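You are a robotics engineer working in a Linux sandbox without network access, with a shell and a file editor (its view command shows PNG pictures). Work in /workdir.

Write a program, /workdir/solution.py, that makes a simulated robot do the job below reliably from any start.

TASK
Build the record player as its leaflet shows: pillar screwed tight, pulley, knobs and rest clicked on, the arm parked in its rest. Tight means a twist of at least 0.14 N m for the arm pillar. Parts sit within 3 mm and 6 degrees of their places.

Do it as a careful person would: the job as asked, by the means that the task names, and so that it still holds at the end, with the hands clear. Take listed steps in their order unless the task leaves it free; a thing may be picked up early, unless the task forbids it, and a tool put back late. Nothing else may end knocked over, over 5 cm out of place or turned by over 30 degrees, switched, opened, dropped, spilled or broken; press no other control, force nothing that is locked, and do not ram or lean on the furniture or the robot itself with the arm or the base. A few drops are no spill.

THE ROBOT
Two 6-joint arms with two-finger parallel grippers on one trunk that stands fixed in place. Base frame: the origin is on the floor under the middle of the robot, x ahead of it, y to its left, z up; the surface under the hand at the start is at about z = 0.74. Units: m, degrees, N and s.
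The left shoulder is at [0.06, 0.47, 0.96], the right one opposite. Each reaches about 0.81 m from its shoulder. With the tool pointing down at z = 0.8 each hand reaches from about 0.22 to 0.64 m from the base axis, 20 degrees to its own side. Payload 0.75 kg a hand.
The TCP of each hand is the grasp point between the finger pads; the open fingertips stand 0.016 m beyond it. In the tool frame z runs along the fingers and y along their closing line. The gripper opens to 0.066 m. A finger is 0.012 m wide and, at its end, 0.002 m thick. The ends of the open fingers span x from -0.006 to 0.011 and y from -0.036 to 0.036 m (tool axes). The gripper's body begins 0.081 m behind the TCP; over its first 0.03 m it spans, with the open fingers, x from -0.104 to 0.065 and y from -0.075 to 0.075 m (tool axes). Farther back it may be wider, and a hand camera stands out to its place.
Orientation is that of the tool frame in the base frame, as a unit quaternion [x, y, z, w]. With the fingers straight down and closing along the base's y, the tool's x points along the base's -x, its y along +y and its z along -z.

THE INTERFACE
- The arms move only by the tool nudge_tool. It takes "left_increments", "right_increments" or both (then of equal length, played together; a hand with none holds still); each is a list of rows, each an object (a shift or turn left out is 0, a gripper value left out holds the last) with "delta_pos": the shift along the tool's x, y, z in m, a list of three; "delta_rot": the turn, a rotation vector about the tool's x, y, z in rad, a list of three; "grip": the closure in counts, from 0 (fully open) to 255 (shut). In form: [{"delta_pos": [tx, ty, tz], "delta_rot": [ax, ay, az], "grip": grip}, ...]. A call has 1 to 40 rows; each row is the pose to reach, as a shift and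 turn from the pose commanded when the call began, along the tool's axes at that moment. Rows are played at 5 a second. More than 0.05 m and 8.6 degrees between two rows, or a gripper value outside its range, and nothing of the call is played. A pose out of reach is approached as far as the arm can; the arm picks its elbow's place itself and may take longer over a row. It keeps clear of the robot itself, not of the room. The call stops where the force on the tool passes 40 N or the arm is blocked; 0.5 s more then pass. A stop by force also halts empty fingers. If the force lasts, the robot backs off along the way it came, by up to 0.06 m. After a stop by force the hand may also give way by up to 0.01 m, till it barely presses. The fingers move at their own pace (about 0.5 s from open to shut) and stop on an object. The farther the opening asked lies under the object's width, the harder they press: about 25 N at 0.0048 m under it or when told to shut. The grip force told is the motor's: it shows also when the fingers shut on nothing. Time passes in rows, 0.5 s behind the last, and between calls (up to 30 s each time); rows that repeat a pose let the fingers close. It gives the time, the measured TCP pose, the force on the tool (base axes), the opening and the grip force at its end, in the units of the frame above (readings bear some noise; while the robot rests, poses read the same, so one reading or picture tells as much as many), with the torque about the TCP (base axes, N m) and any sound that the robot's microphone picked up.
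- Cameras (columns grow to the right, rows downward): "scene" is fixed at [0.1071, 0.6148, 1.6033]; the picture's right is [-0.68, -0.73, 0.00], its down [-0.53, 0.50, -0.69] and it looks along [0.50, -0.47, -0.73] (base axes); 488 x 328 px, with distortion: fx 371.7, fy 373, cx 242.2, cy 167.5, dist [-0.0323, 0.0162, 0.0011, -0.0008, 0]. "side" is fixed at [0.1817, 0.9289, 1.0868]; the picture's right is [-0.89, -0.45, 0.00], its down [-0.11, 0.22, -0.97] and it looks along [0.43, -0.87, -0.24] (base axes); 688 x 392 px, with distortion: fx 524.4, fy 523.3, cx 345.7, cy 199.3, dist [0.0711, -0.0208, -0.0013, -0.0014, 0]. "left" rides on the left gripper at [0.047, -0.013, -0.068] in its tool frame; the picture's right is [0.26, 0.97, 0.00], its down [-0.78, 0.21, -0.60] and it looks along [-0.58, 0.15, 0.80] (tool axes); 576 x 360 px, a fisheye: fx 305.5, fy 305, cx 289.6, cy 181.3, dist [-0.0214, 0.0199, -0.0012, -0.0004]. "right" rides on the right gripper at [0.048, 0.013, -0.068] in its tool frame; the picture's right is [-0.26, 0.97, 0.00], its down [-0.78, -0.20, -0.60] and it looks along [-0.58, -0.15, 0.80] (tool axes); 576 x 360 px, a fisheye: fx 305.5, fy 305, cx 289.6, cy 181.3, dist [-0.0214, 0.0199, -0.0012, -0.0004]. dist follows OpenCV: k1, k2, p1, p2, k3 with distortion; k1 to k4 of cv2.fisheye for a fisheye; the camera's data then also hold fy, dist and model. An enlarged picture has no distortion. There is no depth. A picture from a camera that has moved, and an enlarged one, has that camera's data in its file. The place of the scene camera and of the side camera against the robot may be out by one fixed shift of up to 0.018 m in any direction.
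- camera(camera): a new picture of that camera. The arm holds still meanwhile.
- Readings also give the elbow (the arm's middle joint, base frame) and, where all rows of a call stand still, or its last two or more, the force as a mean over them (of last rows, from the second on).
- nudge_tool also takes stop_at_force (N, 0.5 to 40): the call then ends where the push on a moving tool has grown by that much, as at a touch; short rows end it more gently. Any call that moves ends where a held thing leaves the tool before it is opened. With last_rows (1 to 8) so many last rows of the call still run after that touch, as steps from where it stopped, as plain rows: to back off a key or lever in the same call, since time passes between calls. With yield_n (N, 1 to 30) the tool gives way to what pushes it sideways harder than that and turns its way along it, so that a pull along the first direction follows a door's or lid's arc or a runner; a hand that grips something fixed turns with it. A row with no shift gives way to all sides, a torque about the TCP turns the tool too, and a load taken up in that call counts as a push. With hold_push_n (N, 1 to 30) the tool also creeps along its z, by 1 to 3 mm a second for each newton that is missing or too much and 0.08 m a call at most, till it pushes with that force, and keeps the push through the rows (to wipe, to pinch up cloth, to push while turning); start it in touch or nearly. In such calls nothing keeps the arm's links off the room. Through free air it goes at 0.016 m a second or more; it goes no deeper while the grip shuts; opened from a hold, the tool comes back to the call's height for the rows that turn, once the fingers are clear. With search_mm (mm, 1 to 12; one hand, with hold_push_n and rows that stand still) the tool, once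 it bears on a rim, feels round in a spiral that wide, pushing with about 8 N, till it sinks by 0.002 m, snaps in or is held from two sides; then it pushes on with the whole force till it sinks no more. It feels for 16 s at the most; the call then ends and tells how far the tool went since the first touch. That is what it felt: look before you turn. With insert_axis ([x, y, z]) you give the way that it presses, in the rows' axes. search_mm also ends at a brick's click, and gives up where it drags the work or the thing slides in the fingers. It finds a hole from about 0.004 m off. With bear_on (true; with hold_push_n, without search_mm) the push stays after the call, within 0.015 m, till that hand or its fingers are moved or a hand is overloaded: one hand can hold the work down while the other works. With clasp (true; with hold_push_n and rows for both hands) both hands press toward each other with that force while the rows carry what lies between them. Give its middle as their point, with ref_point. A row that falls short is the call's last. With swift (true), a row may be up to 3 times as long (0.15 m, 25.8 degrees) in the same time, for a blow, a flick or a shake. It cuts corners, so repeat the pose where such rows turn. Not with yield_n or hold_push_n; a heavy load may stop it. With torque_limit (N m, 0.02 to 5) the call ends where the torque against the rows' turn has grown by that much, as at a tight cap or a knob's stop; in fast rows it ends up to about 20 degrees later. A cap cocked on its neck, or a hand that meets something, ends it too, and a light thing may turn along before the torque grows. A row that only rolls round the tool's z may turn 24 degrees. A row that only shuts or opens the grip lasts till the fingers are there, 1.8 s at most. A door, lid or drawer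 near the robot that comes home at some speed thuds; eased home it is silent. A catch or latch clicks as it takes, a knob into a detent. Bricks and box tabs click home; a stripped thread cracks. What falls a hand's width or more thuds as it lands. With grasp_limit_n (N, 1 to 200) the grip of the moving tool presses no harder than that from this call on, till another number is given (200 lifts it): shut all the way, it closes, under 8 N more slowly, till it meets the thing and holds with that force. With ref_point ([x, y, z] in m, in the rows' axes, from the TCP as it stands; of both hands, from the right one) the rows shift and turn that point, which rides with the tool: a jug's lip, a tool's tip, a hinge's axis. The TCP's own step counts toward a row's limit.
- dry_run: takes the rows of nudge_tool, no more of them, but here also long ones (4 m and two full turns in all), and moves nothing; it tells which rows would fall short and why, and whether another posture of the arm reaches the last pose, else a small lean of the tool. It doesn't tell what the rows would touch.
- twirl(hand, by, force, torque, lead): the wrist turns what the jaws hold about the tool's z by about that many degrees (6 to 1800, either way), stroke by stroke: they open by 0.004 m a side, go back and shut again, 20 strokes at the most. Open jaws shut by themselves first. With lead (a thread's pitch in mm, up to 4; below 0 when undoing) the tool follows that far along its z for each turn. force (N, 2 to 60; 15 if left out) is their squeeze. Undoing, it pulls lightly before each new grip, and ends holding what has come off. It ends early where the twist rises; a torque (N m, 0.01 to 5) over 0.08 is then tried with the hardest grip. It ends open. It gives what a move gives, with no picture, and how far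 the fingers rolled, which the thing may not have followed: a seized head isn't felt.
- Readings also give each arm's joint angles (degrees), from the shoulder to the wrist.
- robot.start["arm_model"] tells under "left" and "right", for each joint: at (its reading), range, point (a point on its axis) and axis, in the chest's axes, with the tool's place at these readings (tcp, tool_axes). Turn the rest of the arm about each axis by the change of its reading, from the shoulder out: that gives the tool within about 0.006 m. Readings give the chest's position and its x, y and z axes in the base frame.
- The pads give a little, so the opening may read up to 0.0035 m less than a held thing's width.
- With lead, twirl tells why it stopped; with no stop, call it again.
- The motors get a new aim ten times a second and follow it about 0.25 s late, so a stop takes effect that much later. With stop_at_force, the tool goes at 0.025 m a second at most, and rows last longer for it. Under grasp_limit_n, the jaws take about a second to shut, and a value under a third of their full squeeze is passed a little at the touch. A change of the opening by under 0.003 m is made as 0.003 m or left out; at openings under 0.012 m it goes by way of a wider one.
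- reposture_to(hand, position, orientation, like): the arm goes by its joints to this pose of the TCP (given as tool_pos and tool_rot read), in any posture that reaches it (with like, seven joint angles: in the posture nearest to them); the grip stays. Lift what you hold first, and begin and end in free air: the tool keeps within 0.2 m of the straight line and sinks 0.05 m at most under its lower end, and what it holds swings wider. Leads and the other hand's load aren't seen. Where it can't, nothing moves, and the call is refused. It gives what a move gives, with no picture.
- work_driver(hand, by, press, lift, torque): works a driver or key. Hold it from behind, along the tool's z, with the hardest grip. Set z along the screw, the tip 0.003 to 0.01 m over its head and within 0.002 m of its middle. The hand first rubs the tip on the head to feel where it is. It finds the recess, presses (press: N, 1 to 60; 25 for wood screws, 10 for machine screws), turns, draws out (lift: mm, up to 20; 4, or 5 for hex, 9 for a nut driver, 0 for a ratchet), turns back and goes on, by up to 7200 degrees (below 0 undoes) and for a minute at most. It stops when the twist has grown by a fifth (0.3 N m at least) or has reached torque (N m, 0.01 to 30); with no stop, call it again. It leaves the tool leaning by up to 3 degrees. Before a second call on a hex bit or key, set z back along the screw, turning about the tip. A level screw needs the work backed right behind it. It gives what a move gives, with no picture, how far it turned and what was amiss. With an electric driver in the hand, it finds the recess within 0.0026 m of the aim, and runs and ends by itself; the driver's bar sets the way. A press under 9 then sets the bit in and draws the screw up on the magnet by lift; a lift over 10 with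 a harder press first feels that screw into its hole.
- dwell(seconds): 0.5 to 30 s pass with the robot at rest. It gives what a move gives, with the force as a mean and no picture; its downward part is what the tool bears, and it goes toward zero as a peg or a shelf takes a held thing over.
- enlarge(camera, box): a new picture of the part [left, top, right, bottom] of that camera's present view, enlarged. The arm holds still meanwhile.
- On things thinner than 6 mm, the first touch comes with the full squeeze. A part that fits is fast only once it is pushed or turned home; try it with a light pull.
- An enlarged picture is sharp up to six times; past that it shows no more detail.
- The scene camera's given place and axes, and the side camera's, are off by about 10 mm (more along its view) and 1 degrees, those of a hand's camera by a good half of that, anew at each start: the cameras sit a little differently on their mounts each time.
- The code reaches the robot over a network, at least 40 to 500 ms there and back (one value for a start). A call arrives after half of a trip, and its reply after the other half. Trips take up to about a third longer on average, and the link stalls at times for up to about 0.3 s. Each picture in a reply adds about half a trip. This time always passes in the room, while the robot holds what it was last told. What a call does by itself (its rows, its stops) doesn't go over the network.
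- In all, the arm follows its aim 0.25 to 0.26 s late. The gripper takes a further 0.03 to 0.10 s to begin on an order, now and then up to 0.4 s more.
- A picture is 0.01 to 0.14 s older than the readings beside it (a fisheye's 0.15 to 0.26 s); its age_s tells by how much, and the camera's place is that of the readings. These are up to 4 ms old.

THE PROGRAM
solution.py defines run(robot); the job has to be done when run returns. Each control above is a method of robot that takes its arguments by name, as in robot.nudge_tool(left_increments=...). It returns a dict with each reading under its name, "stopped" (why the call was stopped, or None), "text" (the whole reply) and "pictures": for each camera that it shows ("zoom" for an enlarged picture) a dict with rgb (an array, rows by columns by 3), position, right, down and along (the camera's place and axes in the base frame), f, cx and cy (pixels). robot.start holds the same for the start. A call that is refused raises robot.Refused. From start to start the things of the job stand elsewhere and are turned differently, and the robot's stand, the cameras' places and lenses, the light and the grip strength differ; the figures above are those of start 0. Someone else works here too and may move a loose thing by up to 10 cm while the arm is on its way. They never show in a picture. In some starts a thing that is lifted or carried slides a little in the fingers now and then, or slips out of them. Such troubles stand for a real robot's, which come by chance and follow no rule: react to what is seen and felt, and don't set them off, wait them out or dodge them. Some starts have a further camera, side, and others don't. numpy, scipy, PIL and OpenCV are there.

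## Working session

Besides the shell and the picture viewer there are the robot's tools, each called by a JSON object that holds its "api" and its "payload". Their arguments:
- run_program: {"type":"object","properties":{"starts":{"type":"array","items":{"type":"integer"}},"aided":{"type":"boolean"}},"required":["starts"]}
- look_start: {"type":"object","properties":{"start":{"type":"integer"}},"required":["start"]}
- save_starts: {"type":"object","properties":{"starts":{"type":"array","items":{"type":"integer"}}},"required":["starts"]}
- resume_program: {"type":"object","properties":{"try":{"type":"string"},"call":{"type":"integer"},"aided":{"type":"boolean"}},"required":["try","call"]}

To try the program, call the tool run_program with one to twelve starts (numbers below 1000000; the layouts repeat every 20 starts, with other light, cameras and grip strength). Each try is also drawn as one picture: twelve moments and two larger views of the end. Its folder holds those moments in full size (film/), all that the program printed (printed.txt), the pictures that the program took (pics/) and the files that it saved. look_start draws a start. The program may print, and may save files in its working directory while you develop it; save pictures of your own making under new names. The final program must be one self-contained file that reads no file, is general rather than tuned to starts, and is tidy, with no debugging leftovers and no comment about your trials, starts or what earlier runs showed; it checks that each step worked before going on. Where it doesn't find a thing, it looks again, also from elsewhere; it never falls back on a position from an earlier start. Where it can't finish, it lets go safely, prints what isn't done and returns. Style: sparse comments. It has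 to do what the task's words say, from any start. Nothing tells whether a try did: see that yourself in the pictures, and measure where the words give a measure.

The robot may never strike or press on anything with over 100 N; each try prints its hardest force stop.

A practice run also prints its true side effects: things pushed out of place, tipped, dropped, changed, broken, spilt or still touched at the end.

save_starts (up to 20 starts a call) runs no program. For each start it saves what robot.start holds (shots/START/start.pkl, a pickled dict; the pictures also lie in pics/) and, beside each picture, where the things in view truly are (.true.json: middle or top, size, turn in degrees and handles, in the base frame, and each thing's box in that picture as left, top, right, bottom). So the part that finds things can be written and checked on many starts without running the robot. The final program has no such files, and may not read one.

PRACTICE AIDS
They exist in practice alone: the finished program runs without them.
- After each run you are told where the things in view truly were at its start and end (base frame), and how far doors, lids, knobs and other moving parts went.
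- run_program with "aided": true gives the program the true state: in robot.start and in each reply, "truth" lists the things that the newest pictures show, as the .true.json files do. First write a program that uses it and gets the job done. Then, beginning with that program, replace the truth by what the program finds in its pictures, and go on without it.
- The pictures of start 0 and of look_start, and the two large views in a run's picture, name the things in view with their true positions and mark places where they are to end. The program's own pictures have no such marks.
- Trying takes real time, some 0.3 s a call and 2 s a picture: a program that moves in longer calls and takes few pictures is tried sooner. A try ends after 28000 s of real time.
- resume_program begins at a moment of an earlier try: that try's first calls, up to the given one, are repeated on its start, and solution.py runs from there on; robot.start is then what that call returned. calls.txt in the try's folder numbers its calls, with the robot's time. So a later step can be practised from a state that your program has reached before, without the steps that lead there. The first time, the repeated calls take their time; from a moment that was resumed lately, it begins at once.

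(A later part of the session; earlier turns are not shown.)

View /workdir/pics/leaf_m.png

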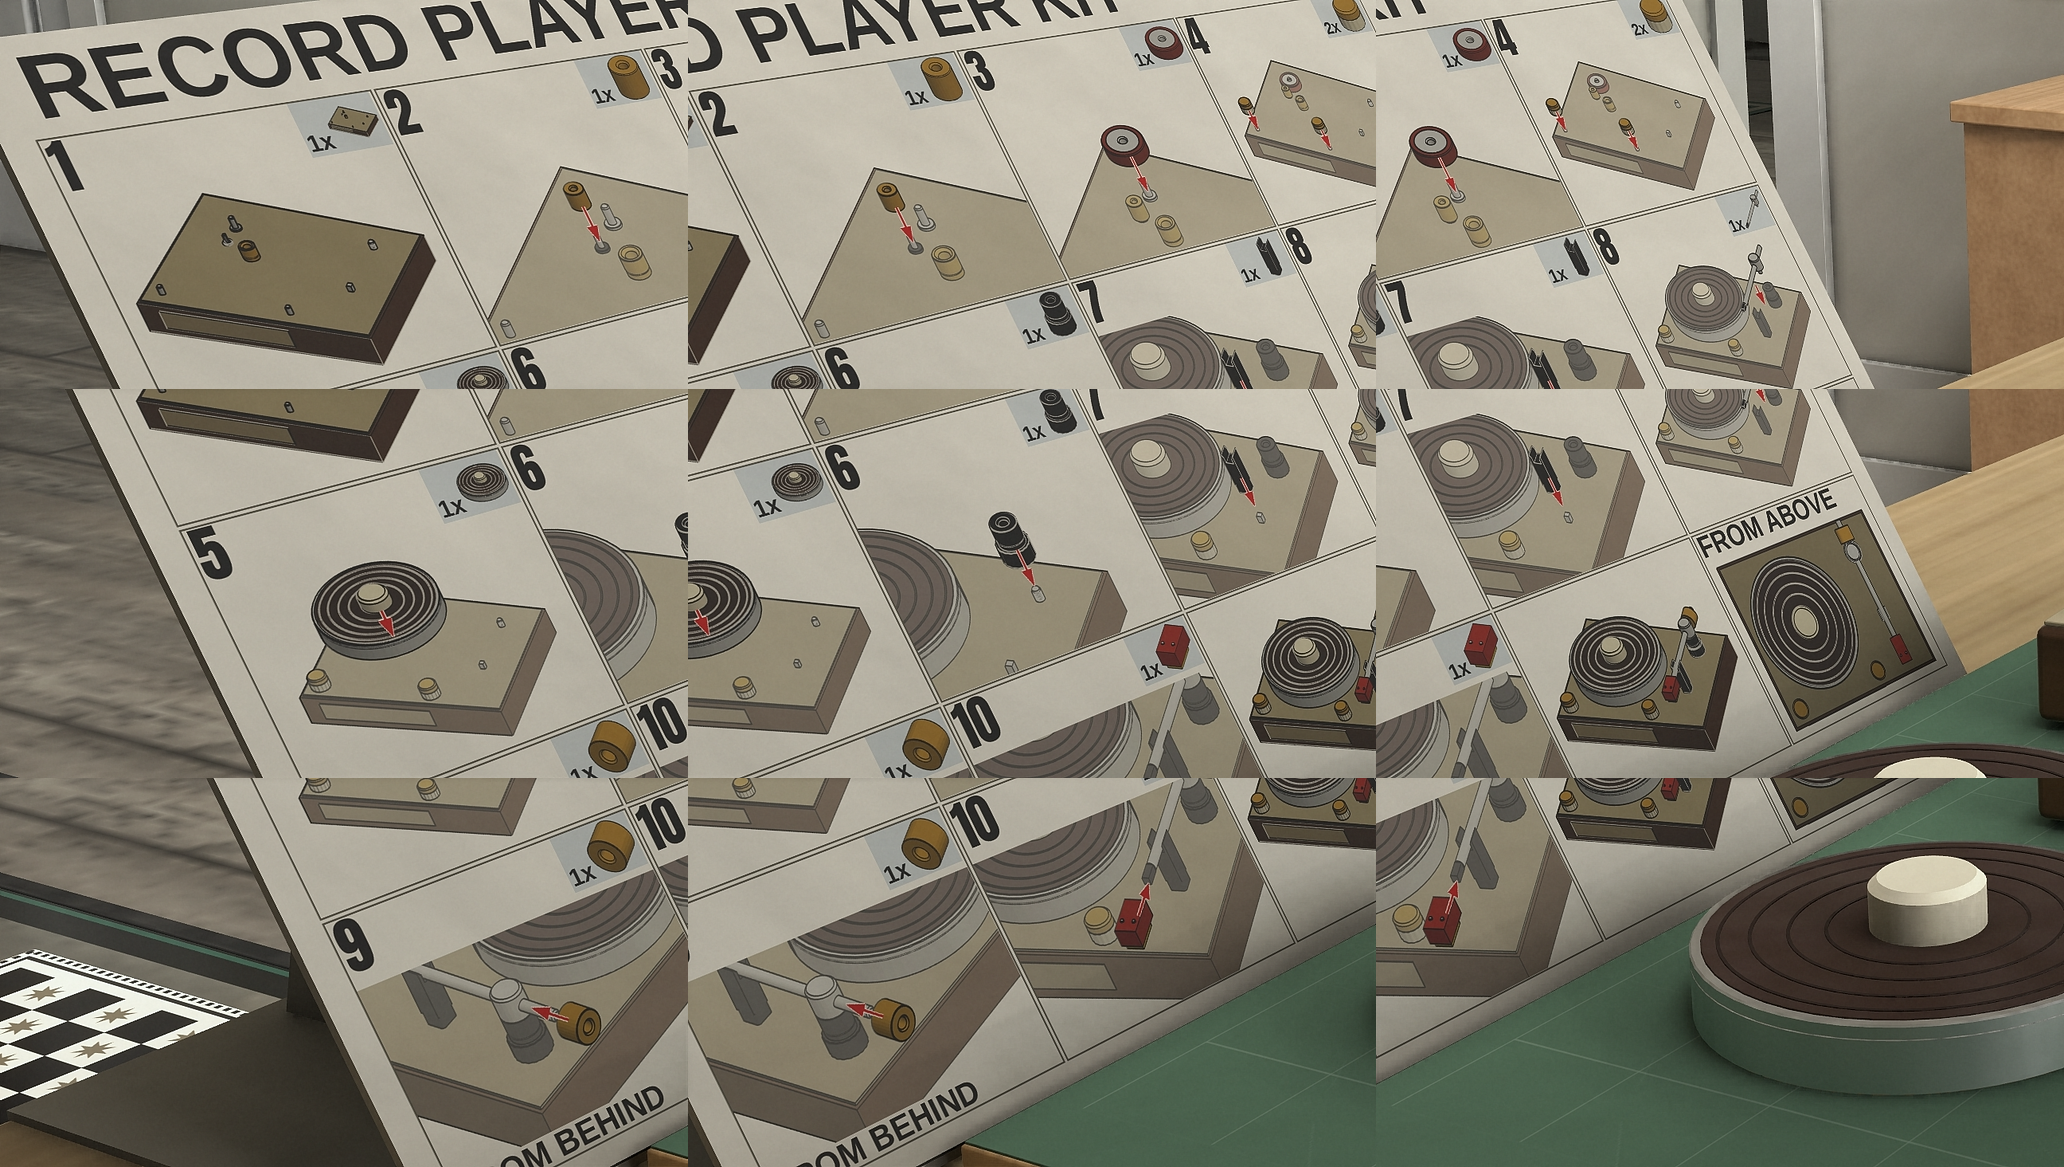

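View /workdir/pics/scenes.png

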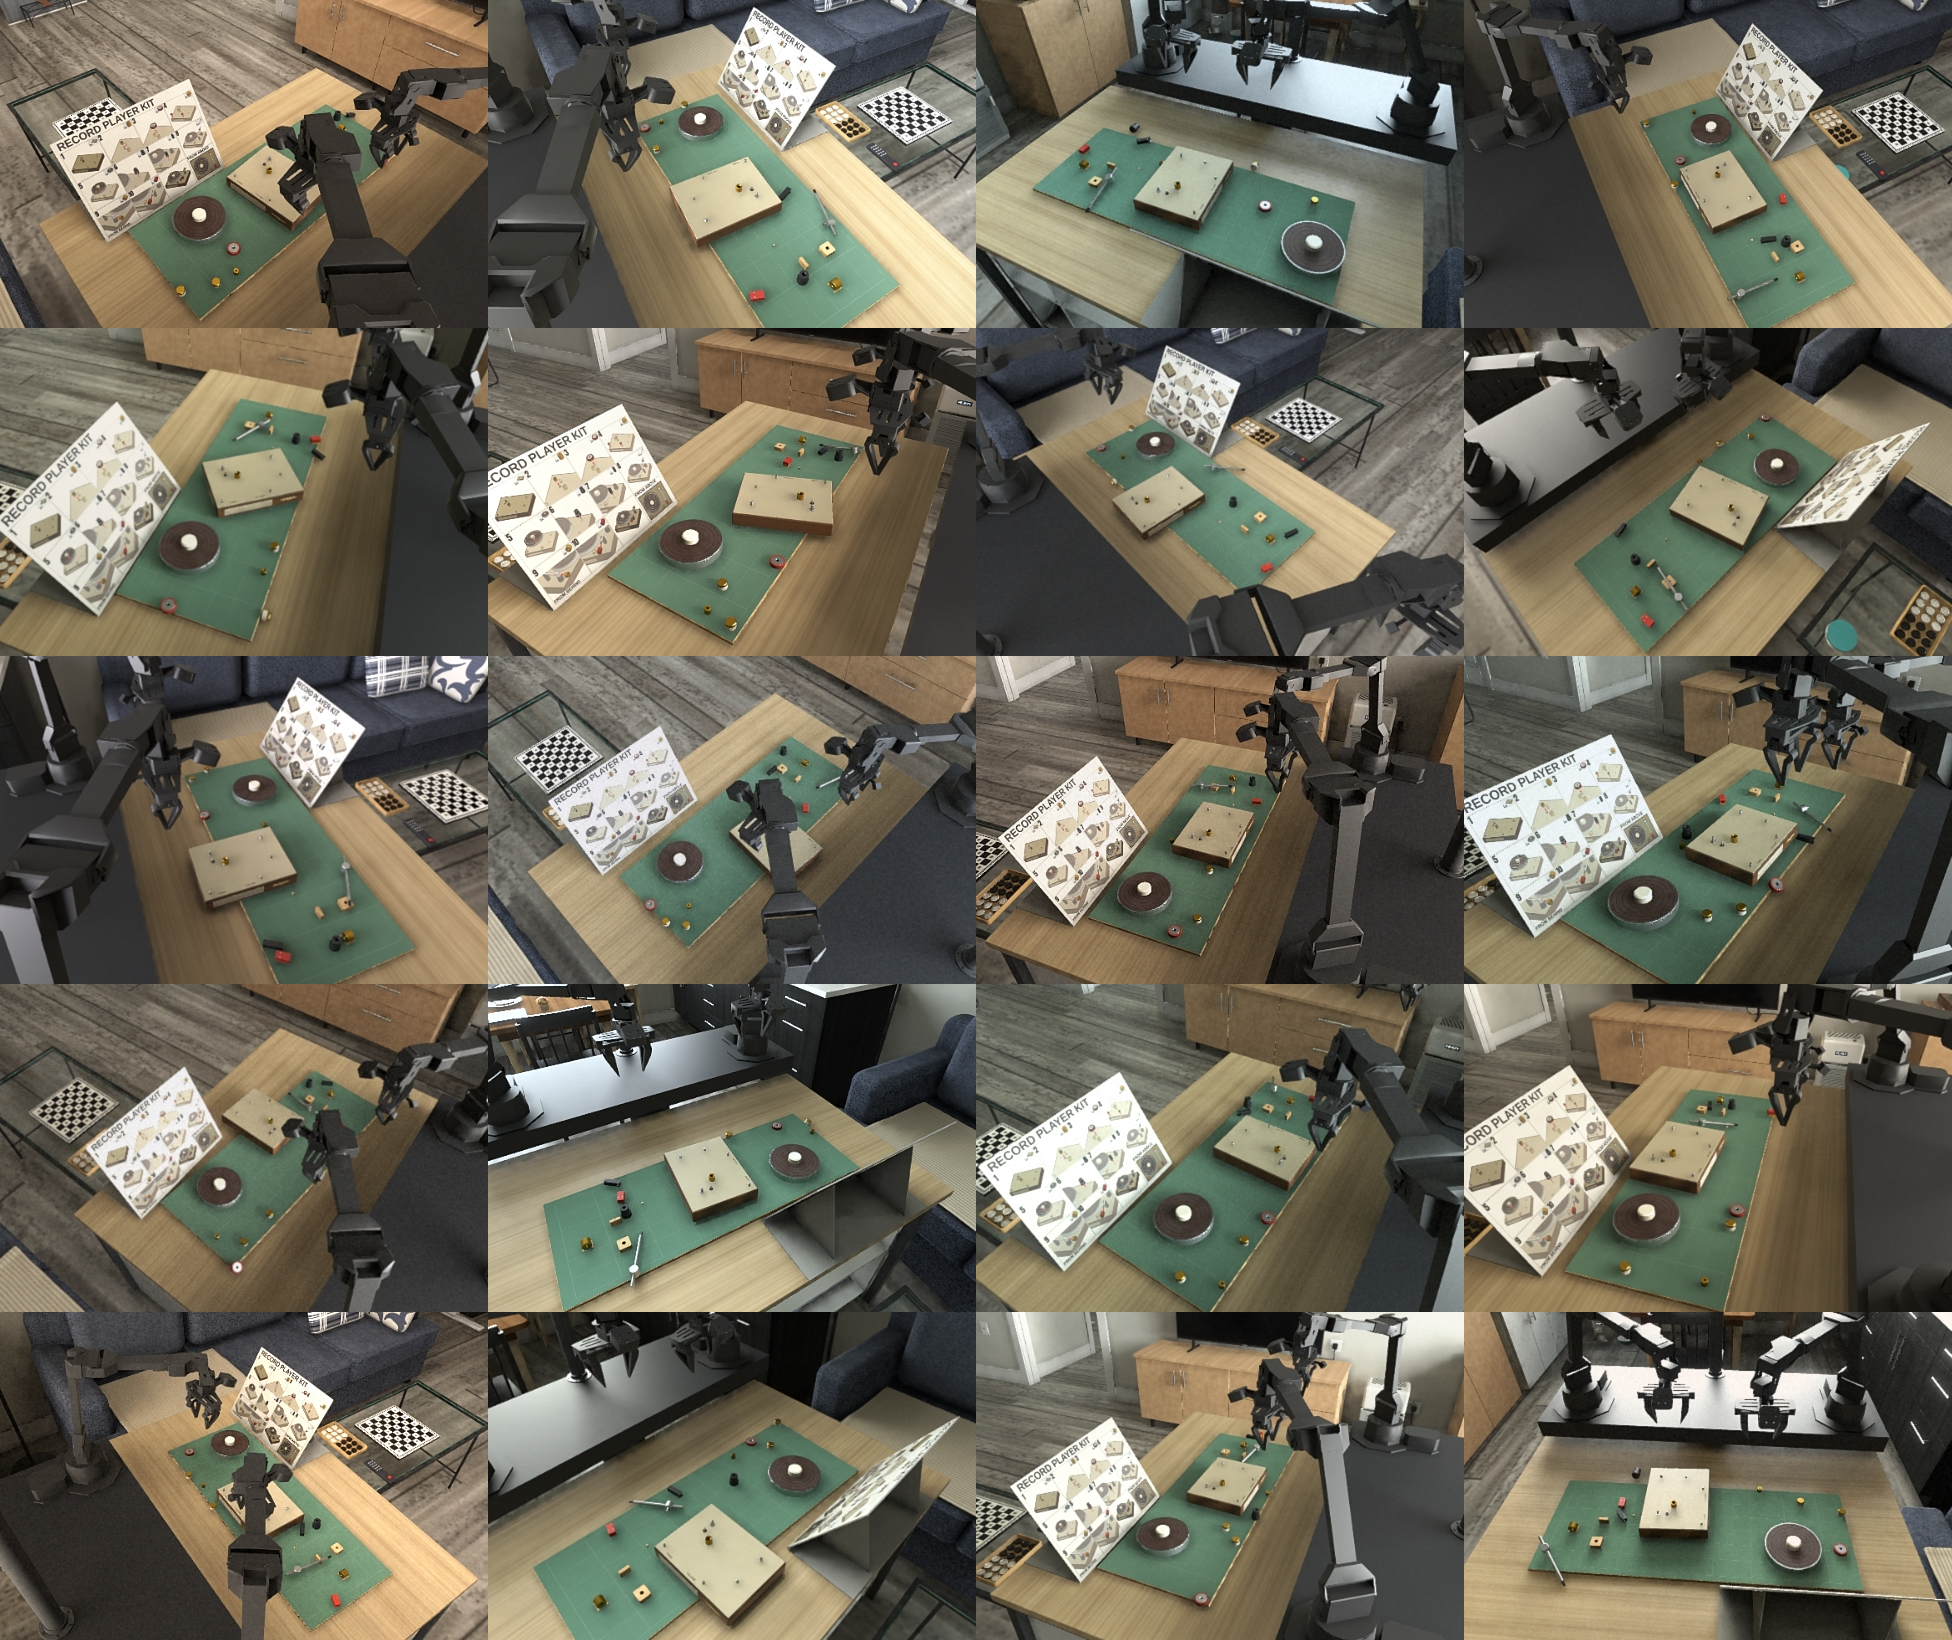

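```bash
cd /workdir; cat > tab.py <<'EOF'
import json,glob,pickle
from collections import defaultdict
D=defaultdict(list)
for i in range(20):
    seen={}
    for f in glob.glob(f'shots/{i}/pics/*.true.json'):
        for t in json.load(open(f))['things']:
            seen[(t['name'],tuple(t['centre']))]=t
    for k,t in seen.items(): D[k[0]].append((i,t))
for n,l in D.items():
    print(n)
    for i,t in l: print('  ',i,t['centre'],t['size'] if i==0 else '',t['yaw'],t['tilt'],t['foot_top_z'],{k:v for k,v in t.items() if k not in('name','centre','size','yaw','tilt','foot_top_z','box')} or '')
EOF
python3 tab.py
```

```text
player plinth
   0 [0.576, 0.053, 0.779] [0.25, 0.19, 0.059] -174.0 0 [0.75, 0.809] 
   1 [0.499, -0.08, 0.779]  177.0 0 [0.75, 0.809] 
   2 [0.571, -0.079, 0.779]  -178.0 0 [0.75, 0.809] 
   3 [0.538, -0.033, 0.779]  -91.0 0 [0.75, 0.809] 
   4 [0.567, -0.065, 0.779]  -144.0 0 [0.75, 0.809] 
   5 [0.542, 0.032, 0.779]  20.0 0 [0.75, 0.809] 
   6 [0.411, 0.149, 0.777]  -4.0 1 [0.745, 0.81] 
   7 [0.544, -0.012, 0.779]  -164.0 0 [0.75, 0.809] 
   8 [0.449, -0.05, 0.777]  -2.0 1 [0.745, 0.81] 
   9 [0.433, 0.063, 0.778]  -4.0 1 [0.745, 0.81] 
   10 [0.483, 0.015, 0.779]  -91.0 0 [0.75, 0.809] 
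   11 [0.5, 0.09, 0.779]  -90.0 0 [0.75, 0.809] 
   12 [0.672, -0.128, 0.777]  -5.0 1 [0.745, 0.81] 
   13 [0.566, -0.003, 0.779]  175.0 0 [0.75, 0.809] 
   14 [0.535, -0.057, 0.779]  -3.0 0 [0.75, 0.809] 
   15 [0.621, 0.075, 0.779]  -92.0 0 [0.75, 0.809] 
   16 [0.489, 0.072, 0.779]  -91.0 0 [0.75, 0.809] 
   17 [0.672, -0.141, 0.777]  1.0 1 [0.745, 0.81] 
   18 [0.505, -0.055, 0.779]  -91.0 0 [0.75, 0.809] 
   19 [0.454, -0.078, 0.778]  -177.0 1 [0.746, 0.81] 
idler wheel
   0 [0.507, 0.289, 0.755] [0.036, 0.035, 0.011] 61.0 0 [0.75, 0.761] 
   1 [0.42, 0.317, 0.755]  38.0 0 [0.75, 0.761] 
   2 [0.544, 0.146, 0.755]  113.0 0 [0.75, 0.761] 
   3 [0.475, 0.151, 0.755]  -97.0 0 [0.75, 0.761] 
   4 [0.619, 0.359, 0.755]  7.0 0 [0.75, 0.761] 
   5 [0.469, 0.223, 0.755]  -169.0 0 [0.75, 0.761] 
   6 [0.43, 0.543, 0.755]  -5.0 0 [0.75, 0.761] 
   7 [0.394, 0.395, 0.755]  -154.0 0 [0.75, 0.761] 
   8 [0.42, 0.198, 0.755]  -72.0 0 [0.75, 0.761] 
   9 [0.562, 0.489, 0.755]  79.0 0 [0.75, 0.761] 
   10 [0.445, 0.408, 0.755]  88.0 0 [0.75, 0.761] 
   11 [0.364, 0.178, 0.753]  74.0 28 [0.738, 0.768] 
   12 [0.415, 0.375, 0.753]  46.0 28 [0.737, 0.77] 
   13 [0.46, 0.317, 0.755]  37.0 0 [0.75, 0.761] 
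   14 [0.421, 0.153, 0.755]  122.0 0 [0.75, 0.761] 
   15 [0.423, 0.23, 0.755]  54.0 0 [0.75, 0.761] 
   16 [0.43, 0.446, 0.755]  119.0 0 [0.75, 0.761] 
   17 [0.422, 0.239, 0.755]  -137.0 0 [0.75, 0.761] 
   18 [0.389, 0.418, 0.755]  -159.0 0 [0.75, 0.761] 
   19 [0.585, 0.381, 0.755]  -152.0 0 [0.75, 0.761] 
turntable platter
   0 [0.64, 0.3, 0.77] [0.151, 0.151, 0.04] -90.0 0 [0.75, 0.79] 
   1 [0.588, 0.239, 0.77]  1.0 0 [0.75, 0.79] 
   2 [0.631, 0.294, 0.77]  -59.0 0 [0.75, 0.79] 
   3 [0.632, 0.225, 0.77]  -91.0 0 [0.75, 0.79] 
   4 [0.64, 0.2, 0.77]  -90.0 0 [0.75, 0.79] 
   5 [0.671, 0.278, 0.77]  -90.0 0 [0.75, 0.79] 
   6 [0.59, 0.4, 0.77]  -90.0 0 [0.75, 0.79] 
   7 [0.572, 0.234, 0.77]  -73.0 0 [0.75, 0.79] 
   8 [0.616, 0.251, 0.77]  -37.0 0 [0.75, 0.79] 
   9 [0.605, 0.329, 0.77]  -89.0 0 [0.75, 0.79] 
   10 [0.576, 0.322, 0.77]  21.0 0 [0.75, 0.79] 
   11 [0.577, 0.392, 0.77]  -40.0 0 [0.75, 0.79] 
   12 [0.623, 0.193, 0.77]  -96.0 0 [0.75, 0.79] 
   13 [0.64, 0.25, 0.77]  -90.0 0 [0.75, 0.79] 
   14 [0.602, 0.268, 0.77]  -2.0 0 [0.75, 0.79] 
   15 [0.614, 0.32, 0.77]  -89.0 0 [0.75, 0.79] 
   16 [0.579, 0.391, 0.77]  144.0 0 [0.75, 0.79] 
   17 [0.619, 0.211, 0.77]  -93.0 0 [0.75, 0.79] 
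   18 [0.586, 0.252, 0.77]  -90.0 0 [0.75, 0.79] 
   19 [0.59, 0.25, 0.77]  -90.0 0 [0.75, 0.79] 
tone arm
   0 [0.643, -0.248, 0.764] [0.022, 0.159, 0.031] 100.0 3 [0.745, 0.783] 
   1 [0.711, -0.241, 0.758]  71.0 90 [0.741, 0.775] 
   2 [0.68, -0.29, 0.759]  93.0 10 [0.73, 0.788] 
   3 [0.461, -0.357, 0.76]  89.0 9 [0.732, 0.787] 
   4 [0.641, -0.304, 0.758]  138.0 64 [0.735, 0.781] 
   5 [0.505, -0.34, 0.76]  88.0 9 [0.732, 0.787] 
   6 [0.693, 0.12, 0.756]  53.0 14 [0.722, 0.791] 
   7 [0.624, -0.284, 0.764]  -98.0 3 [0.745, 0.783] 
   8 [0.689, -0.2, 0.764]  -27.0 2 [0.747, 0.782] 
   9 [0.456, -0.296, 0.76]  158.0 9 [0.732, 0.787] 
   10 [0.599, -0.243, 0.764]  -68.0 3 [0.744, 0.783] 
   11 [0.404, -0.148, 0.758]  155.0 90 [0.74, 0.775] 
   12 [0.603, -0.298, 0.76]  73.0 9 [0.732, 0.787] 
   13 [0.714, -0.265, 0.76]  -114.0 9 [0.732, 0.787] 
   14 [0.675, -0.409, 0.756]  25.0 14 [0.722, 0.791] 
   15 [0.582, -0.125, 0.76]  -67.0 9 [0.732, 0.787] 
   16 [0.475, -0.203, 0.766]  80.0 1 [0.749, 0.784] 
   17 [0.423, -0.144, 0.758]  -147.0 90 [0.741, 0.775] 
   18 [0.508, -0.301, 0.76]  166.0 9 [0.732, 0.787] 
   19 [0.676, -0.38, 0.756]  130.0 14 [0.722, 0.791] 
balance weight
   0 [0.615, -0.31, 0.762] [0.023, 0.023, 0.018] -90.0 90 [0.75, 0.773] 
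   1 [0.604, -0.416, 0.762]  -89.0 90 [0.75, 0.773] 
   2 [0.615, -0.41, 0.762]  -90.0 90 [0.75, 0.773] 
   3 [0.597, -0.384, 0.762]  -91.0 90 [0.75, 0.773] 
   4 [0.615, -0.41, 0.762]  -90.0 90 [0.75, 0.773] 
   5 [0.643, -0.332, 0.762]  -90.0 90 [0.75, 0.773] 
   6 [0.565, -0.21, 0.762]  -90.0 90 [0.75, 0.773] 
   7 [0.565, -0.36, 0.762]  -90.0 90 [0.75, 0.773] 
   8 [0.605, -0.337, 0.762]  -90.0 90 [0.75, 0.773] 
   9 [0.588, -0.282, 0.762]  -89.0 90 [0.75, 0.773] 
   10 [0.545, -0.335, 0.762]  -91.0 90 [0.75, 0.773] 
   11 [0.565, -0.26, 0.762]  -90.0 90 [0.75, 0.773] 
   12 [0.539, -0.412, 0.762]  -96.0 90 [0.75, 0.773] 
   13 [0.615, -0.36, 0.762]  -90.0 90 [0.75, 0.773] 
   14 [0.58, -0.345, 0.762]  -92.0 90 [0.75, 0.773] 
   15 [0.604, -0.291, 0.762]  -89.0 90 [0.75, 0.773] 
   16 [0.55, -0.279, 0.762]  -91.0 90 [0.75, 0.773] 
   17 [0.561, -0.397, 0.762]  -93.0 90 [0.75, 0.773] 
   18 [0.561, -0.358, 0.762]  -90.0 90 [0.75, 0.773] 
   19 [0.565, -0.36, 0.762]  -90.0 90 [0.75, 0.773] 
pickup head
   0 [0.421, -0.281, 0.759] [0.018, 0.032, 0.019] -164.0 0 [0.75, 0.769] 
   1 [0.431, -0.348, 0.759]  -112.0 0 [0.75, 0.769] 
   2 [0.557, -0.457, 0.759]  -93.0 0 [0.75, 0.769] 
   3 [0.697, -0.147, 0.759]  151.0 0 [0.75, 0.769] 
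   4 [0.433, -0.331, 0.759]  116.0 0 [0.75, 0.769] 
   5 [0.626, -0.174, 0.759]  1.0 0 [0.75, 0.769] 
   6 [0.476, -0.273, 0.759]  71.0 0 [0.75, 0.769] 
   7 [0.647, -0.386, 0.759]  -83.0 0 [0.75, 0.769] 
   8 [0.442, -0.325, 0.759]  -126.0 0 [0.75, 0.769] 
   9 [0.453, -0.119, 0.759]  39.0 0 [0.75, 0.769] 
   10 [0.411, -0.214, 0.759]  -78.0 0 [0.75, 0.769] 
   11 [0.667, -0.079, 0.759]  36.0 0 [0.75, 0.769] 
   12 [0.413, -0.283, 0.759]  64.0 0 [0.75, 0.769] 
   13 [0.513, -0.245, 0.759]  71.0 0 [0.75, 0.769] 
   14 [0.513, -0.396, 0.759]  -86.0 0 [0.75, 0.769] 
   15 [0.413, -0.257, 0.759]  110.0 0 [0.75, 0.769] 
   16 [0.469, -0.331, 0.759]  156.0 0 [0.75, 0.769] 
   17 [0.411, -0.273, 0.759]  71.0 0 [0.75, 0.769] 
   18 [0.524, -0.463, 0.756]  -1.0 90 [0.74, 0.772] 
   19 [0.468, -0.242, 0.759]  -87.0 0 [0.75, 0.769] 
motor pulley
   0 [0.452, 0.328, 0.757] [0.014, 0.014, 0.014] 115.0 0 [0.75, 0.764] 
   1 [0.478, 0.316, 0.757]  -178.0 0 [0.75, 0.764] 
   2 [0.511, -0.199, 0.757]  -170.0 0 [0.75, 0.764] 
   3 [0.62, 0.345, 0.757]  -109.0 0 [0.75, 0.764] 
   4 [0.445, 0.203, 0.757]  45.0 0 [0.75, 0.764] 
   5 [0.531, 0.416, 0.757]  -33.0 0 [0.75, 0.764] 
   6 [0.46, 0.438, 0.757]  -145.0 0 [0.75, 0.764] 
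   7 [0.362, 0.079, 0.746]  -90.0 90 [0.737, 0.756] 
   8 [0.581, 0.083, 0.757]  31.0 0 [0.75, 0.764] 
   9 [0.475, 0.409, 0.757]  82.0 0 [0.75, 0.764] 
   10 [0.606, 0.085, 0.757]  34.0 0 [0.75, 0.764] 
   11 [0.631, 0.177, 0.757]  29.0 0 [0.75, 0.764] 
   12 [0.521, 0.336, 0.757]  74.0 0 [0.75, 0.764] 
   13 [0.547, 0.402, 0.757]  -143.0 0 [0.75, 0.764] 
   14 [0.425, 0.373, 0.757]  12.0 0 [0.75, 0.764] 
   15 [0.44, 0.439, 0.757]  -61.0 0 [0.75, 0.764] 
   16 [0.385, 0.267, 0.757]  -129.0 0 [0.75, 0.764] 
   17 [0.432, 0.147, 0.757]  -6.0 0 [0.75, 0.764] 
   18 [0.373, -0.077, 0.757]  96.0 0 [0.75, 0.764] 
   19 [0.376, 0.17, 0.757]  -108.0 0 [0.75, 0.764] 
arm pillar
   0 [0.665, -0.347, 0.766] [0.027, 0.027, 0.032] 151.0 0 [0.75, 0.782] 
   1 [0.547, -0.366, 0.766]  118.0 0 [0.75, 0.782] 
   2 [0.38, -0.387, 0.752]  112.0 97 [0.733, 0.772] 
   3 [0.622, -0.278, 0.766]  129.0 0 [0.75, 0.782] 
   4 [0.493, -0.309, 0.766]  -81.0 0 [0.75, 0.782] 
   5 [0.498, -0.287, 0.766]  -21.0 0 [0.75, 0.782] 
   6 [0.59, -0.025, 0.766]  67.0 0 [0.75, 0.782] 
   7 [0.494, -0.305, 0.766]  123.0 0 [0.75, 0.782] 
   8 [0.567, -0.343, 0.766]  -86.0 0 [0.75, 0.782] 
   9 [0.684, -0.269, 0.766]  162.0 0 [0.75, 0.782] 
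   10 [0.463, -0.333, 0.766]  68.0 0 [0.75, 0.782] 
   11 [0.651, 0.129, 0.766]  83.0 0 [0.75, 0.782] 
   12 [0.637, -0.407, 0.766]  -28.0 0 [0.75, 0.782] 
   13 [0.57, -0.249, 0.766]  31.0 0 [0.75, 0.782] 
   14 [0.701, -0.252, 0.766]  -103.0 0 [0.75, 0.782] 
   15 [0.555, -0.264, 0.766]  93.0 0 [0.75, 0.782] 
   16 [0.605, -0.093, 0.766]  39.0 0 [0.75, 0.782] 
   17 [0.509, 0.072, 0.766]  2.0 0 [0.75, 0.782] 
   18 [0.371, 0.055, 0.766]  -170.0 0 [0.75, 0.782] 
   19 [0.323, -0.23, 0.752]  106.0 97 [0.733, 0.772] 
arm rest
   0 [0.643, -0.398, 0.755] [0.014, 0.014, 0.046] -90.0 71 [0.74, 0.769] 
   1 [0.658, -0.141, 0.757]  -170.0 90 [0.75, 0.764] 
   2 [0.436, -0.312, 0.757]  -105.0 90 [0.75, 0.764] 
   3 [0.582, -0.246, 0.757]  -21.0 90 [0.75, 0.764] 
   4 [0.41, -0.269, 0.754]  180.0 108 [0.74, 0.768] 
   5 [0.556, -0.304, 0.757]  117.0 90 [0.75, 0.764] 
   6 [0.631, -0.242, 0.757]  -142.0 90 [0.75, 0.764] 
   7 [0.385, -0.278, 0.757]  96.0 90 [0.75, 0.764] 
   8 [0.435, -0.289, 0.757]  -130.0 90 [0.75, 0.764] 
   9 [0.654, -0.17, 0.757]  139.0 90 [0.75, 0.764] 
   10 [0.368, -0.33, 0.757]  -71.0 90 [0.75, 0.764] 
   11 [0.378, -0.029, 0.757]  -176.0 90 [0.75, 0.764] 
   12 [0.581, -0.46, 0.757]  -41.0 90 [0.75, 0.764] 
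   13 [0.442, -0.251, 0.757]  -134.0 90 [0.75, 0.764] 
   14 [0.687, -0.204, 0.757]  -137.0 90 [0.75, 0.764] 
   15 [0.629, -0.246, 0.757]  68.0 90 [0.75, 0.764] 
   16 [0.555, -0.079, 0.757]  -146.0 90 [0.75, 0.764] 
   17 [0.42, -0.072, 0.757]  -33.0 90 [0.75, 0.764] 
   18 [0.561, -0.458, 0.747]  -96.0 90 [0.74, 0.754] 
   19 [0.51, -0.235, 0.757]  86.0 90 [0.75, 0.764] 
control knob
   0 [0.462, 0.385, 0.758] [0.022, 0.022, 0.017] -155.0 0 [0.75, 0.767] 
   0 [0.503, 0.463, 0.758] [0.022, 0.022, 0.017] 14.0 0 [0.75, 0.767] 
   1 [0.415, 0.202, 0.758]  45.0 0 [0.75, 0.767] 
   1 [0.585, 0.359, 0.758]  31.0 0 [0.75, 0.767] 
   2 [0.474, 0.264, 0.758]  -73.0 0 [0.75, 0.767] 
   2 [0.395, 0.063, 0.751]  -92.0 90 [0.737, 0.764] 
   3 [0.415, 0.064, 0.758]  -51.0 0 [0.75, 0.767] 
   3 [0.435, 0.369, 0.758]  -17.0 0 [0.75, 0.767] 
   4 [0.407, 0.305, 0.751]  92.0 90 [0.737, 0.764] 
   4 [0.441, 0.125, 0.758]  -101.0 0 [0.75, 0.767] 
   5 [0.474, 0.42, 0.758]  -147.0 0 [0.75, 0.767] 
   5 [0.54, 0.345, 0.758]  -14.0 0 [0.75, 0.767] 
   6 [0.59, 0.565, 0.758]  -125.0 0 [0.75, 0.767] 
   6 [0.36, 0.35, 0.751]  85.0 90 [0.737, 0.764] 
   7 [0.418, 0.282, 0.758]  18.0 0 [0.75, 0.767] 
   7 [0.358, 0.182, 0.753]  16.0 37 [0.737, 0.768] 
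   8 [0.436, 0.4, 0.758]  145.0 0 [0.75, 0.767] 
   8 [0.504, 0.437, 0.758]  5.0 0 [0.75, 0.767] 
   9 [0.434, 0.455, 0.758]  116.0 0 [0.75, 0.767] 
   9 [0.486, 0.491, 0.758]  73.0 0 [0.75, 0.767] 
   10 [0.405, 0.351, 0.758]  163.0 0 [0.75, 0.767] 
   10 [0.444, 0.169, 0.758]  48.0 0 [0.75, 0.767] 
   11 [0.442, 0.349, 0.758]  118.0 0 [0.75, 0.767] 
   11 [0.391, 0.293, 0.758]  139.0 0 [0.75, 0.767] 
   12 [0.435, 0.173, 0.758]  -101.0 0 [0.75, 0.767] 
   12 [0.443, 0.299, 0.758]  179.0 0 [0.75, 0.767] 
   13 [0.424, 0.146, 0.758]  -52.0 0 [0.75, 0.767] 
   13 [0.491, 0.431, 0.753]  -162.0 35 [0.738, 0.768] 
   14 [0.514, 0.406, 0.758]  -1.0 0 [0.75, 0.767] 
   14 [0.439, 0.246, 0.758]  -76.0 0 [0.75, 0.767] 
   15 [0.427, 0.281, 0.758]  169.0 0 [0.75, 0.767] 
   15 [0.602, 0.455, 0.758]  -50.0 0 [0.75, 0.767] 
   16 [0.363, 0.164, 0.758]  48.0 0 [0.75, 0.767] 
   16 [0.366, 0.336, 0.758]  13.0 0 [0.75, 0.767] 
   17 [0.419, 0.375, 0.758]  121.0 0 [0.75, 0.767] 
   17 [0.482, 0.266, 0.758]  44.0 0 [0.75, 0.767] 
   18 [0.386, 0.187, 0.758]  147.0 0 [0.75, 0.767] 
   18 [0.435, 0.141, 0.758]  -104.0 0 [0.75, 0.767] 
   19 [0.454, 0.408, 0.758]  -70.0 0 [0.75, 0.767] 
   19 [0.421, 0.291, 0.758]  59.0 0 [0.75, 0.767] 
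green work board
   0 [0.585, 0.04, 0.754] [0.86, 0.33, 0.029] -90.0 0 [0.74, 0.769] 
   1 [0.566, -0.067, 0.754]  -89.0 0 [0.74, 0.769] 
   2 [0.585, -0.06, 0.754]  -90.0 0 [0.74, 0.769] 
   5 [0.615, 0.019, 0.754]  -90.0 0 [0.74, 0.769] 
   6 [0.535, 0.14, 0.754]  -90.0 0 [0.74, 0.769] 
   7 [0.535, -0.01, 0.754]  -90.0 0 [0.74, 0.769] 
   8 [0.577, 0.013, 0.754]  -90.0 0 [0.74, 0.769] 
   9 [0.553, 0.068, 0.754]  -89.0 0 [0.74, 0.769] 
   10 [0.518, 0.015, 0.754]  -91.0 0 [0.74, 0.769] 
   11 [0.535, 0.09, 0.754]  -90.0 0 [0.74, 0.769] 
   12 [0.543, -0.061, 0.754]  -96.0 0 [0.74, 0.769] 
   13 [0.585, -0.01, 0.754]  -90.0 0 [0.74, 0.769] 
   14 [0.564, 0.006, 0.754]  -92.0 0 [0.74, 0.769] 
   15 [0.566, 0.058, 0.754]  -89.0 0 [0.74, 0.769] 
   16 [0.524, 0.071, 0.754]  -91.0 0 [0.74, 0.769] 
   17 [0.55, -0.046, 0.754]  -93.0 0 [0.74, 0.769] 
   18 [0.531, -0.008, 0.754]  -90.0 0 [0.74, 0.769] 
   19 [0.535, -0.01, 0.754]  -90.0 0 [0.74, 0.769] 
record player kit leaflet
   16 [0.803, 0.37, 0.873]  -90.0 0 [0.74, 1.005] 
```

```bash
cd /workdir; cat > solution.py <<'EOF'
import numpy as np, time, os, sys
from scipy.spatial.transform import Rotation as Ro
def pose(r,h): return np.array(r[h+'_tool_pos']), Ro.from_quat(r[h+'_tool_rot']).as_matrix()
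def run(robot):
    print(os.getcwd(), os.listdir('.'), sys.path, os.path.exists('/workdir/tab.py'), os.cpu_count())
    r = robot.start
    def go(h,p,R,grip=None,v=0.03,**kw):
        nonlocal r
        p0,R0=pose(r,h)
        d=R0.T@(np.array(p)-p0); w=Ro.from_matrix(R0.T@R).as_rotvec()
        n=int(max(1,np.ceil(np.linalg.norm(d)/v),np.ceil(np.linalg.norm(w)/0.12)))
        rows=[dict(delta_pos=list(map(float,d*(i+1)/n)),delta_rot=list(map(float,w*(i+1)/n))) for i in range(n)]
        if grip is not None:
            for x in rows: x['grip']=grip
        t=time.time()
        r=robot.nudge_tool(**{h+'_increments':rows},**kw)
        p1,R1=pose(r,h)
        print('go',n,'rows',round(time.time()-t,2),'s real; t',r['t'],'err mm',np.round((p1-p)*1000,1),'rot',np.round(Ro.from_matrix(R1@R.T).as_rotvec(degrees=True),1),r['stopped'],r[h+'_force'],list(r['pictures']))
    D=np.diag([-1.,1,-1])
    go('left',[0.42,0.33,0.86],D)
    print(r['text']); print(list(r))
    for i in range(4): go('left',[0.42,0.33,0.86],D)
    t=time.time(); c=robot.camera(camera='left'); print('cam',time.time()-t,c['text'],list(c))
    t=time.time(); c=robot.enlarge(camera='left',box=[200,60,400,185]); print('zoom',time.time()-t,c['text'],list(c),{k:v for k,v in c['pictures']['zoom'].items() if k!='rgb'})
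    t=time.time(); c=robot.enlarge(camera='left',box=[400,200,560,300]); print('zoom',time.time()-t,c['text'],list(c),{k:v for k,v in c['pictures']['zoom'].items() if k!='rgb'})
    t=time.time(); c=robot.enlarge(camera='left',box=[0,0,576,360]); print('zoom',time.time()-t,c['text'],list(c),{k:v for k,v in c['pictures']['zoom'].items() if k!='rgb'})
    go('left',[0.42,0.33,0.86],D,grip=255)
    c=robot.camera(camera='left')
    t=time.time(); c=robot.dry_run(left_increments=[dict(delta_pos=[-0.1,0,0]),dict(delta_pos=[-0.2,0,0]),dict(delta_pos=[-0.3,0,0])]); print(time.time()-t,c)
    go('left',[0.42,0.33,0.86],D,grip=128); print(r['left_width'])
    c=robot.camera(camera='left')
    for ax in range(3):
        for s in [1]*6+[-1]*6:
            p0,R0=pose(r,'left'); d=np.zeros(3); d[ax]=0.001*s
            r=robot.nudge_tool(left_increments=[dict(delta_pos=list(map(float,R0.T@d)))])
            p1,R1=pose(r,'left')
            print(ax,s,np.round((p1-p0)*1000,1),r['left_force'],r['left_joint angles'],r['t'])
EOF
```

```text
(no output)
```

{"api": "run_program", "payload": {"starts": [0]}}

```text
start 0: the program ran to its end; ended at 43 s after 50 calls; force stops 0; side effects: none; picture: runs/003_start0/film.png
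truly, at the start (base frame, m): player plinth middle [0.576, 0.053, 0.779], turned -174.0 degrees; idler wheel middle [0.507, 0.289, 0.755], turned 61.0 degrees; turntable platter middle [0.64, 0.3, 0.77], turned -90.0 degrees; tone arm middle [0.643, -0.248, 0.764], turned 100.0 degrees; balance weight middle [0.615, -0.31, 0.762], turned -90.0 degrees; pickup head middle [0.421, -0.281, 0.759], turned -164.0 degrees; motor pulley middle [0.452, 0.328, 0.757], turned 115.0 degrees; arm pillar middle [0.665, -0.347, 0.766], turned 151.0 degrees; arm rest middle [0.643, -0.398, 0.755], turned -90.0 degrees; control knob middle [0.462, 0.385, 0.758], turned -155.0 degrees; control knob middle [0.503, 0.463, 0.758], turned 14.0 degrees; green work board middle [0.585, 0.04, 0.754], turned -90.0 degrees
truly, at the end (base frame, m): player plinth middle [0.576, 0.053, 0.779], turned -174.0 degrees; idler wheel middle [0.507, 0.289, 0.755], turned 61.0 degrees; turntable platter middle [0.64, 0.3, 0.77], turned -90.0 degrees; tone arm middle [0.643, -0.248, 0.764], turned 100.0 degrees; balance weight middle [0.615, -0.31, 0.762], turned -90.0 degrees; pickup head middle [0.421, -0.281, 0.759], turned -164.0 degrees; motor pulley middle [0.452, 0.328, 0.757], turned 115.0 degrees; arm pillar middle [0.665, -0.347, 0.766], turned 151.0 degrees; arm rest middle [0.643, -0.398, 0.755], turned -90.0 degrees; control knob middle [0.462, 0.385, 0.758], turned -155.0 degrees; control knob middle [0.503, 0.463, 0.758], turned 14.0 degrees; green work board middle [0.585, 0.04, 0.754], turned -90.0 degrees; record player kit leaflet middle [0.853, 0.32, 0.873], turned -90.0 degrees
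7, 0.2, 55.2, 20.9] 16.4
0 -1 [0. 0. 0.] [0.1, -1.2, 0.5] [20.7, 16.6, 0.0, 107.7, 0.2, 55.2, 20.9] 17.3
0 -1 [-0.9  0.5 -0.8] [1.6, -0.7, 1.4] [20.7, 16.6, 0.0, 107.9, 0.2, 55.2, 20.9] 18.2
0 -1 [-0.2  0.1 -0.2] [1.2, -0.5, 0.5] [20.7, 16.6, 0.0, 107.9, 0.2, 55.2, 20.9] 19.1
0 -1 [-2.3  0.5 -1.6] [2.0, -1.4, -0.2] [20.8, 16.6, 0.0, 108.3, 0.2, 55.2, 21.1] 20.1
0 -1 [-0.8 -0.4 -0.5] [2.5, -0.8, -0.1] [20.9, 16.6, 0.0, 108.4, 0.2, 55.1, 21.1] 21.0
1 1 [-0.2  0.  -0.2] [2.1, -1.2, -0.8] [20.9, 16.6, 0.0, 108.5, 0.2, 55.0, 21.1] 21.9
1 1 [-1.1  0.4 -0.6] [2.3, -0.7, -0.8] [20.9, 16.5, 0.0, 108.7, 0.2, 54.9, 21.1] 22.8
1 1 [-0.1  0.9 -0.6] [2.9, -0.7, 0.3] [20.8, 16.5, 0.0, 108.8, 0.2, 54.9, 21.1] 23.6
1 1 [0.  0.1 0. ] [2.5, -1.1, -0.9] [20.8, 16.5, 0.0, 108.9, 0.2, 54.9, 21.1] 24.5
1 1 [-0.4  1.6 -0.4] [2.2, -0.5, -0.1] [20.5, 16.5, 0.0, 109.0, 0.2, 54.8, 20.8] 25.4
1 1 [0.  0.1 0.1] [2.7, -1.0, -1.3] [20.5, 16.5, 0.0, 109.0, 0.2, 54.8, 20.7] 26.3
1 -1 [-0.1  0.1  0. ] [1.9, -1.4, -0.8] [20.5, 16.5, 0.0, 109.0, 0.2, 54.8, 20.7] 27.2
1 -1 [0.  0.1 0. ] [0.7, 0.0, 0.2] [20.5, 16.4, 0.0, 109.1, 0.2, 54.8, 20.7] 28.1
1 -1 [ 0.1 -0.1  0.1] [0.4, -0.5, -1.3] [20.5, 16.4, 0.0, 109.1, 0.2, 54.8, 20.7] 29.0
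1 -1 [-0.1 -0.4  0.1] [-0.2, 0.2, -0.7] [20.6, 16.4, 0.0, 109.1, 0.2, 54.8, 20.8] 29.9
1 -1 [-0.1 -1.1  0.3] [0.0, 0.3, -0.6] [20.8, 16.4, 0.0, 109.0, 0.2, 54.8, 21.0] 30.8
1 -1 [0.1 0.  0.1] [1.0, 0.4, 0.5] [20.8, 16.4, 0.0, 109.0, 0.2, 54.8, 21.0] 31.7
2 1 [-0.2 -0.3  0.2] [-0.9, -0.1, -1.5] [20.8, 16.4, 0.0, 109.0, 0.2, 54.8, 21.1] 32.6
2 1 [-0.5 -0.2  0.2] [-1.2, 0.3, -0.6] [20.9, 16.4, 0.0, 109.0, 0.2, 55.0, 21.1] 33.5
2 1 [ 0.2 -0.1  0.2] [-0.3, 0.3, -1.5] [20.9, 16.4, 0.0, 108.9, 0.2, 55.0, 21.1] 34.4
2 1 [-0.6  0.   0.2] [-0.7, 0.4, -2.4] [20.9, 16.4, 0.0, 108.9, 0.2, 55.2, 21.2] 35.3
2 1 [-0.3  0.   0.3] [0.4, 0.0, -1.8] [20.9, 16.4, 0.0, 108.9, 0.2, 55.4, 21.2] 36.2
2 1 [ 0.  -0.2  0.8] [0.5, 0.5, -2.3] [20.9, 16.3, 0.0, 108.7, 0.2, 55.7, 21.2] 37.1
2 -1 [ 0.2 -0.1  0.2] [2.3, -0.6, -1.8] [20.9, 16.3, 0.0, 108.7, 0.2, 55.7, 21.2] 38.0
2 -1 [0.1 0.  0.2] [1.7, -0.8, -0.7] [20.9, 16.3, 0.0, 108.7, 0.2, 55.7, 21.2] 38.9
2 -1 [0.5 0.  0.2] [0.9, -0.3, 0.0] [20.9, 16.3, 0.0, 108.7, 0.2, 55.6, 21.2] 39.8
2 -1 [ 0.4 -0.1  0.2] [1.2, -0.2, -0.9] [20.9, 16.3, 0.0, 108.7, 0.2, 55.5, 21.2] 40.7
2 -1 [ 0.8 -0.4 -0.3] [0.6, -0.5, -0.8] [20.9, 16.2, 0.0, 108.7, 0.2, 55.2, 21.2] 41.6
2 -1 [ 0.5 -0.3  0.1] [1.9, -2.1, 0.0] [20.9, 16.2, 0.0, 108.7, 0.2, 55.1, 21.2] 42.5
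```

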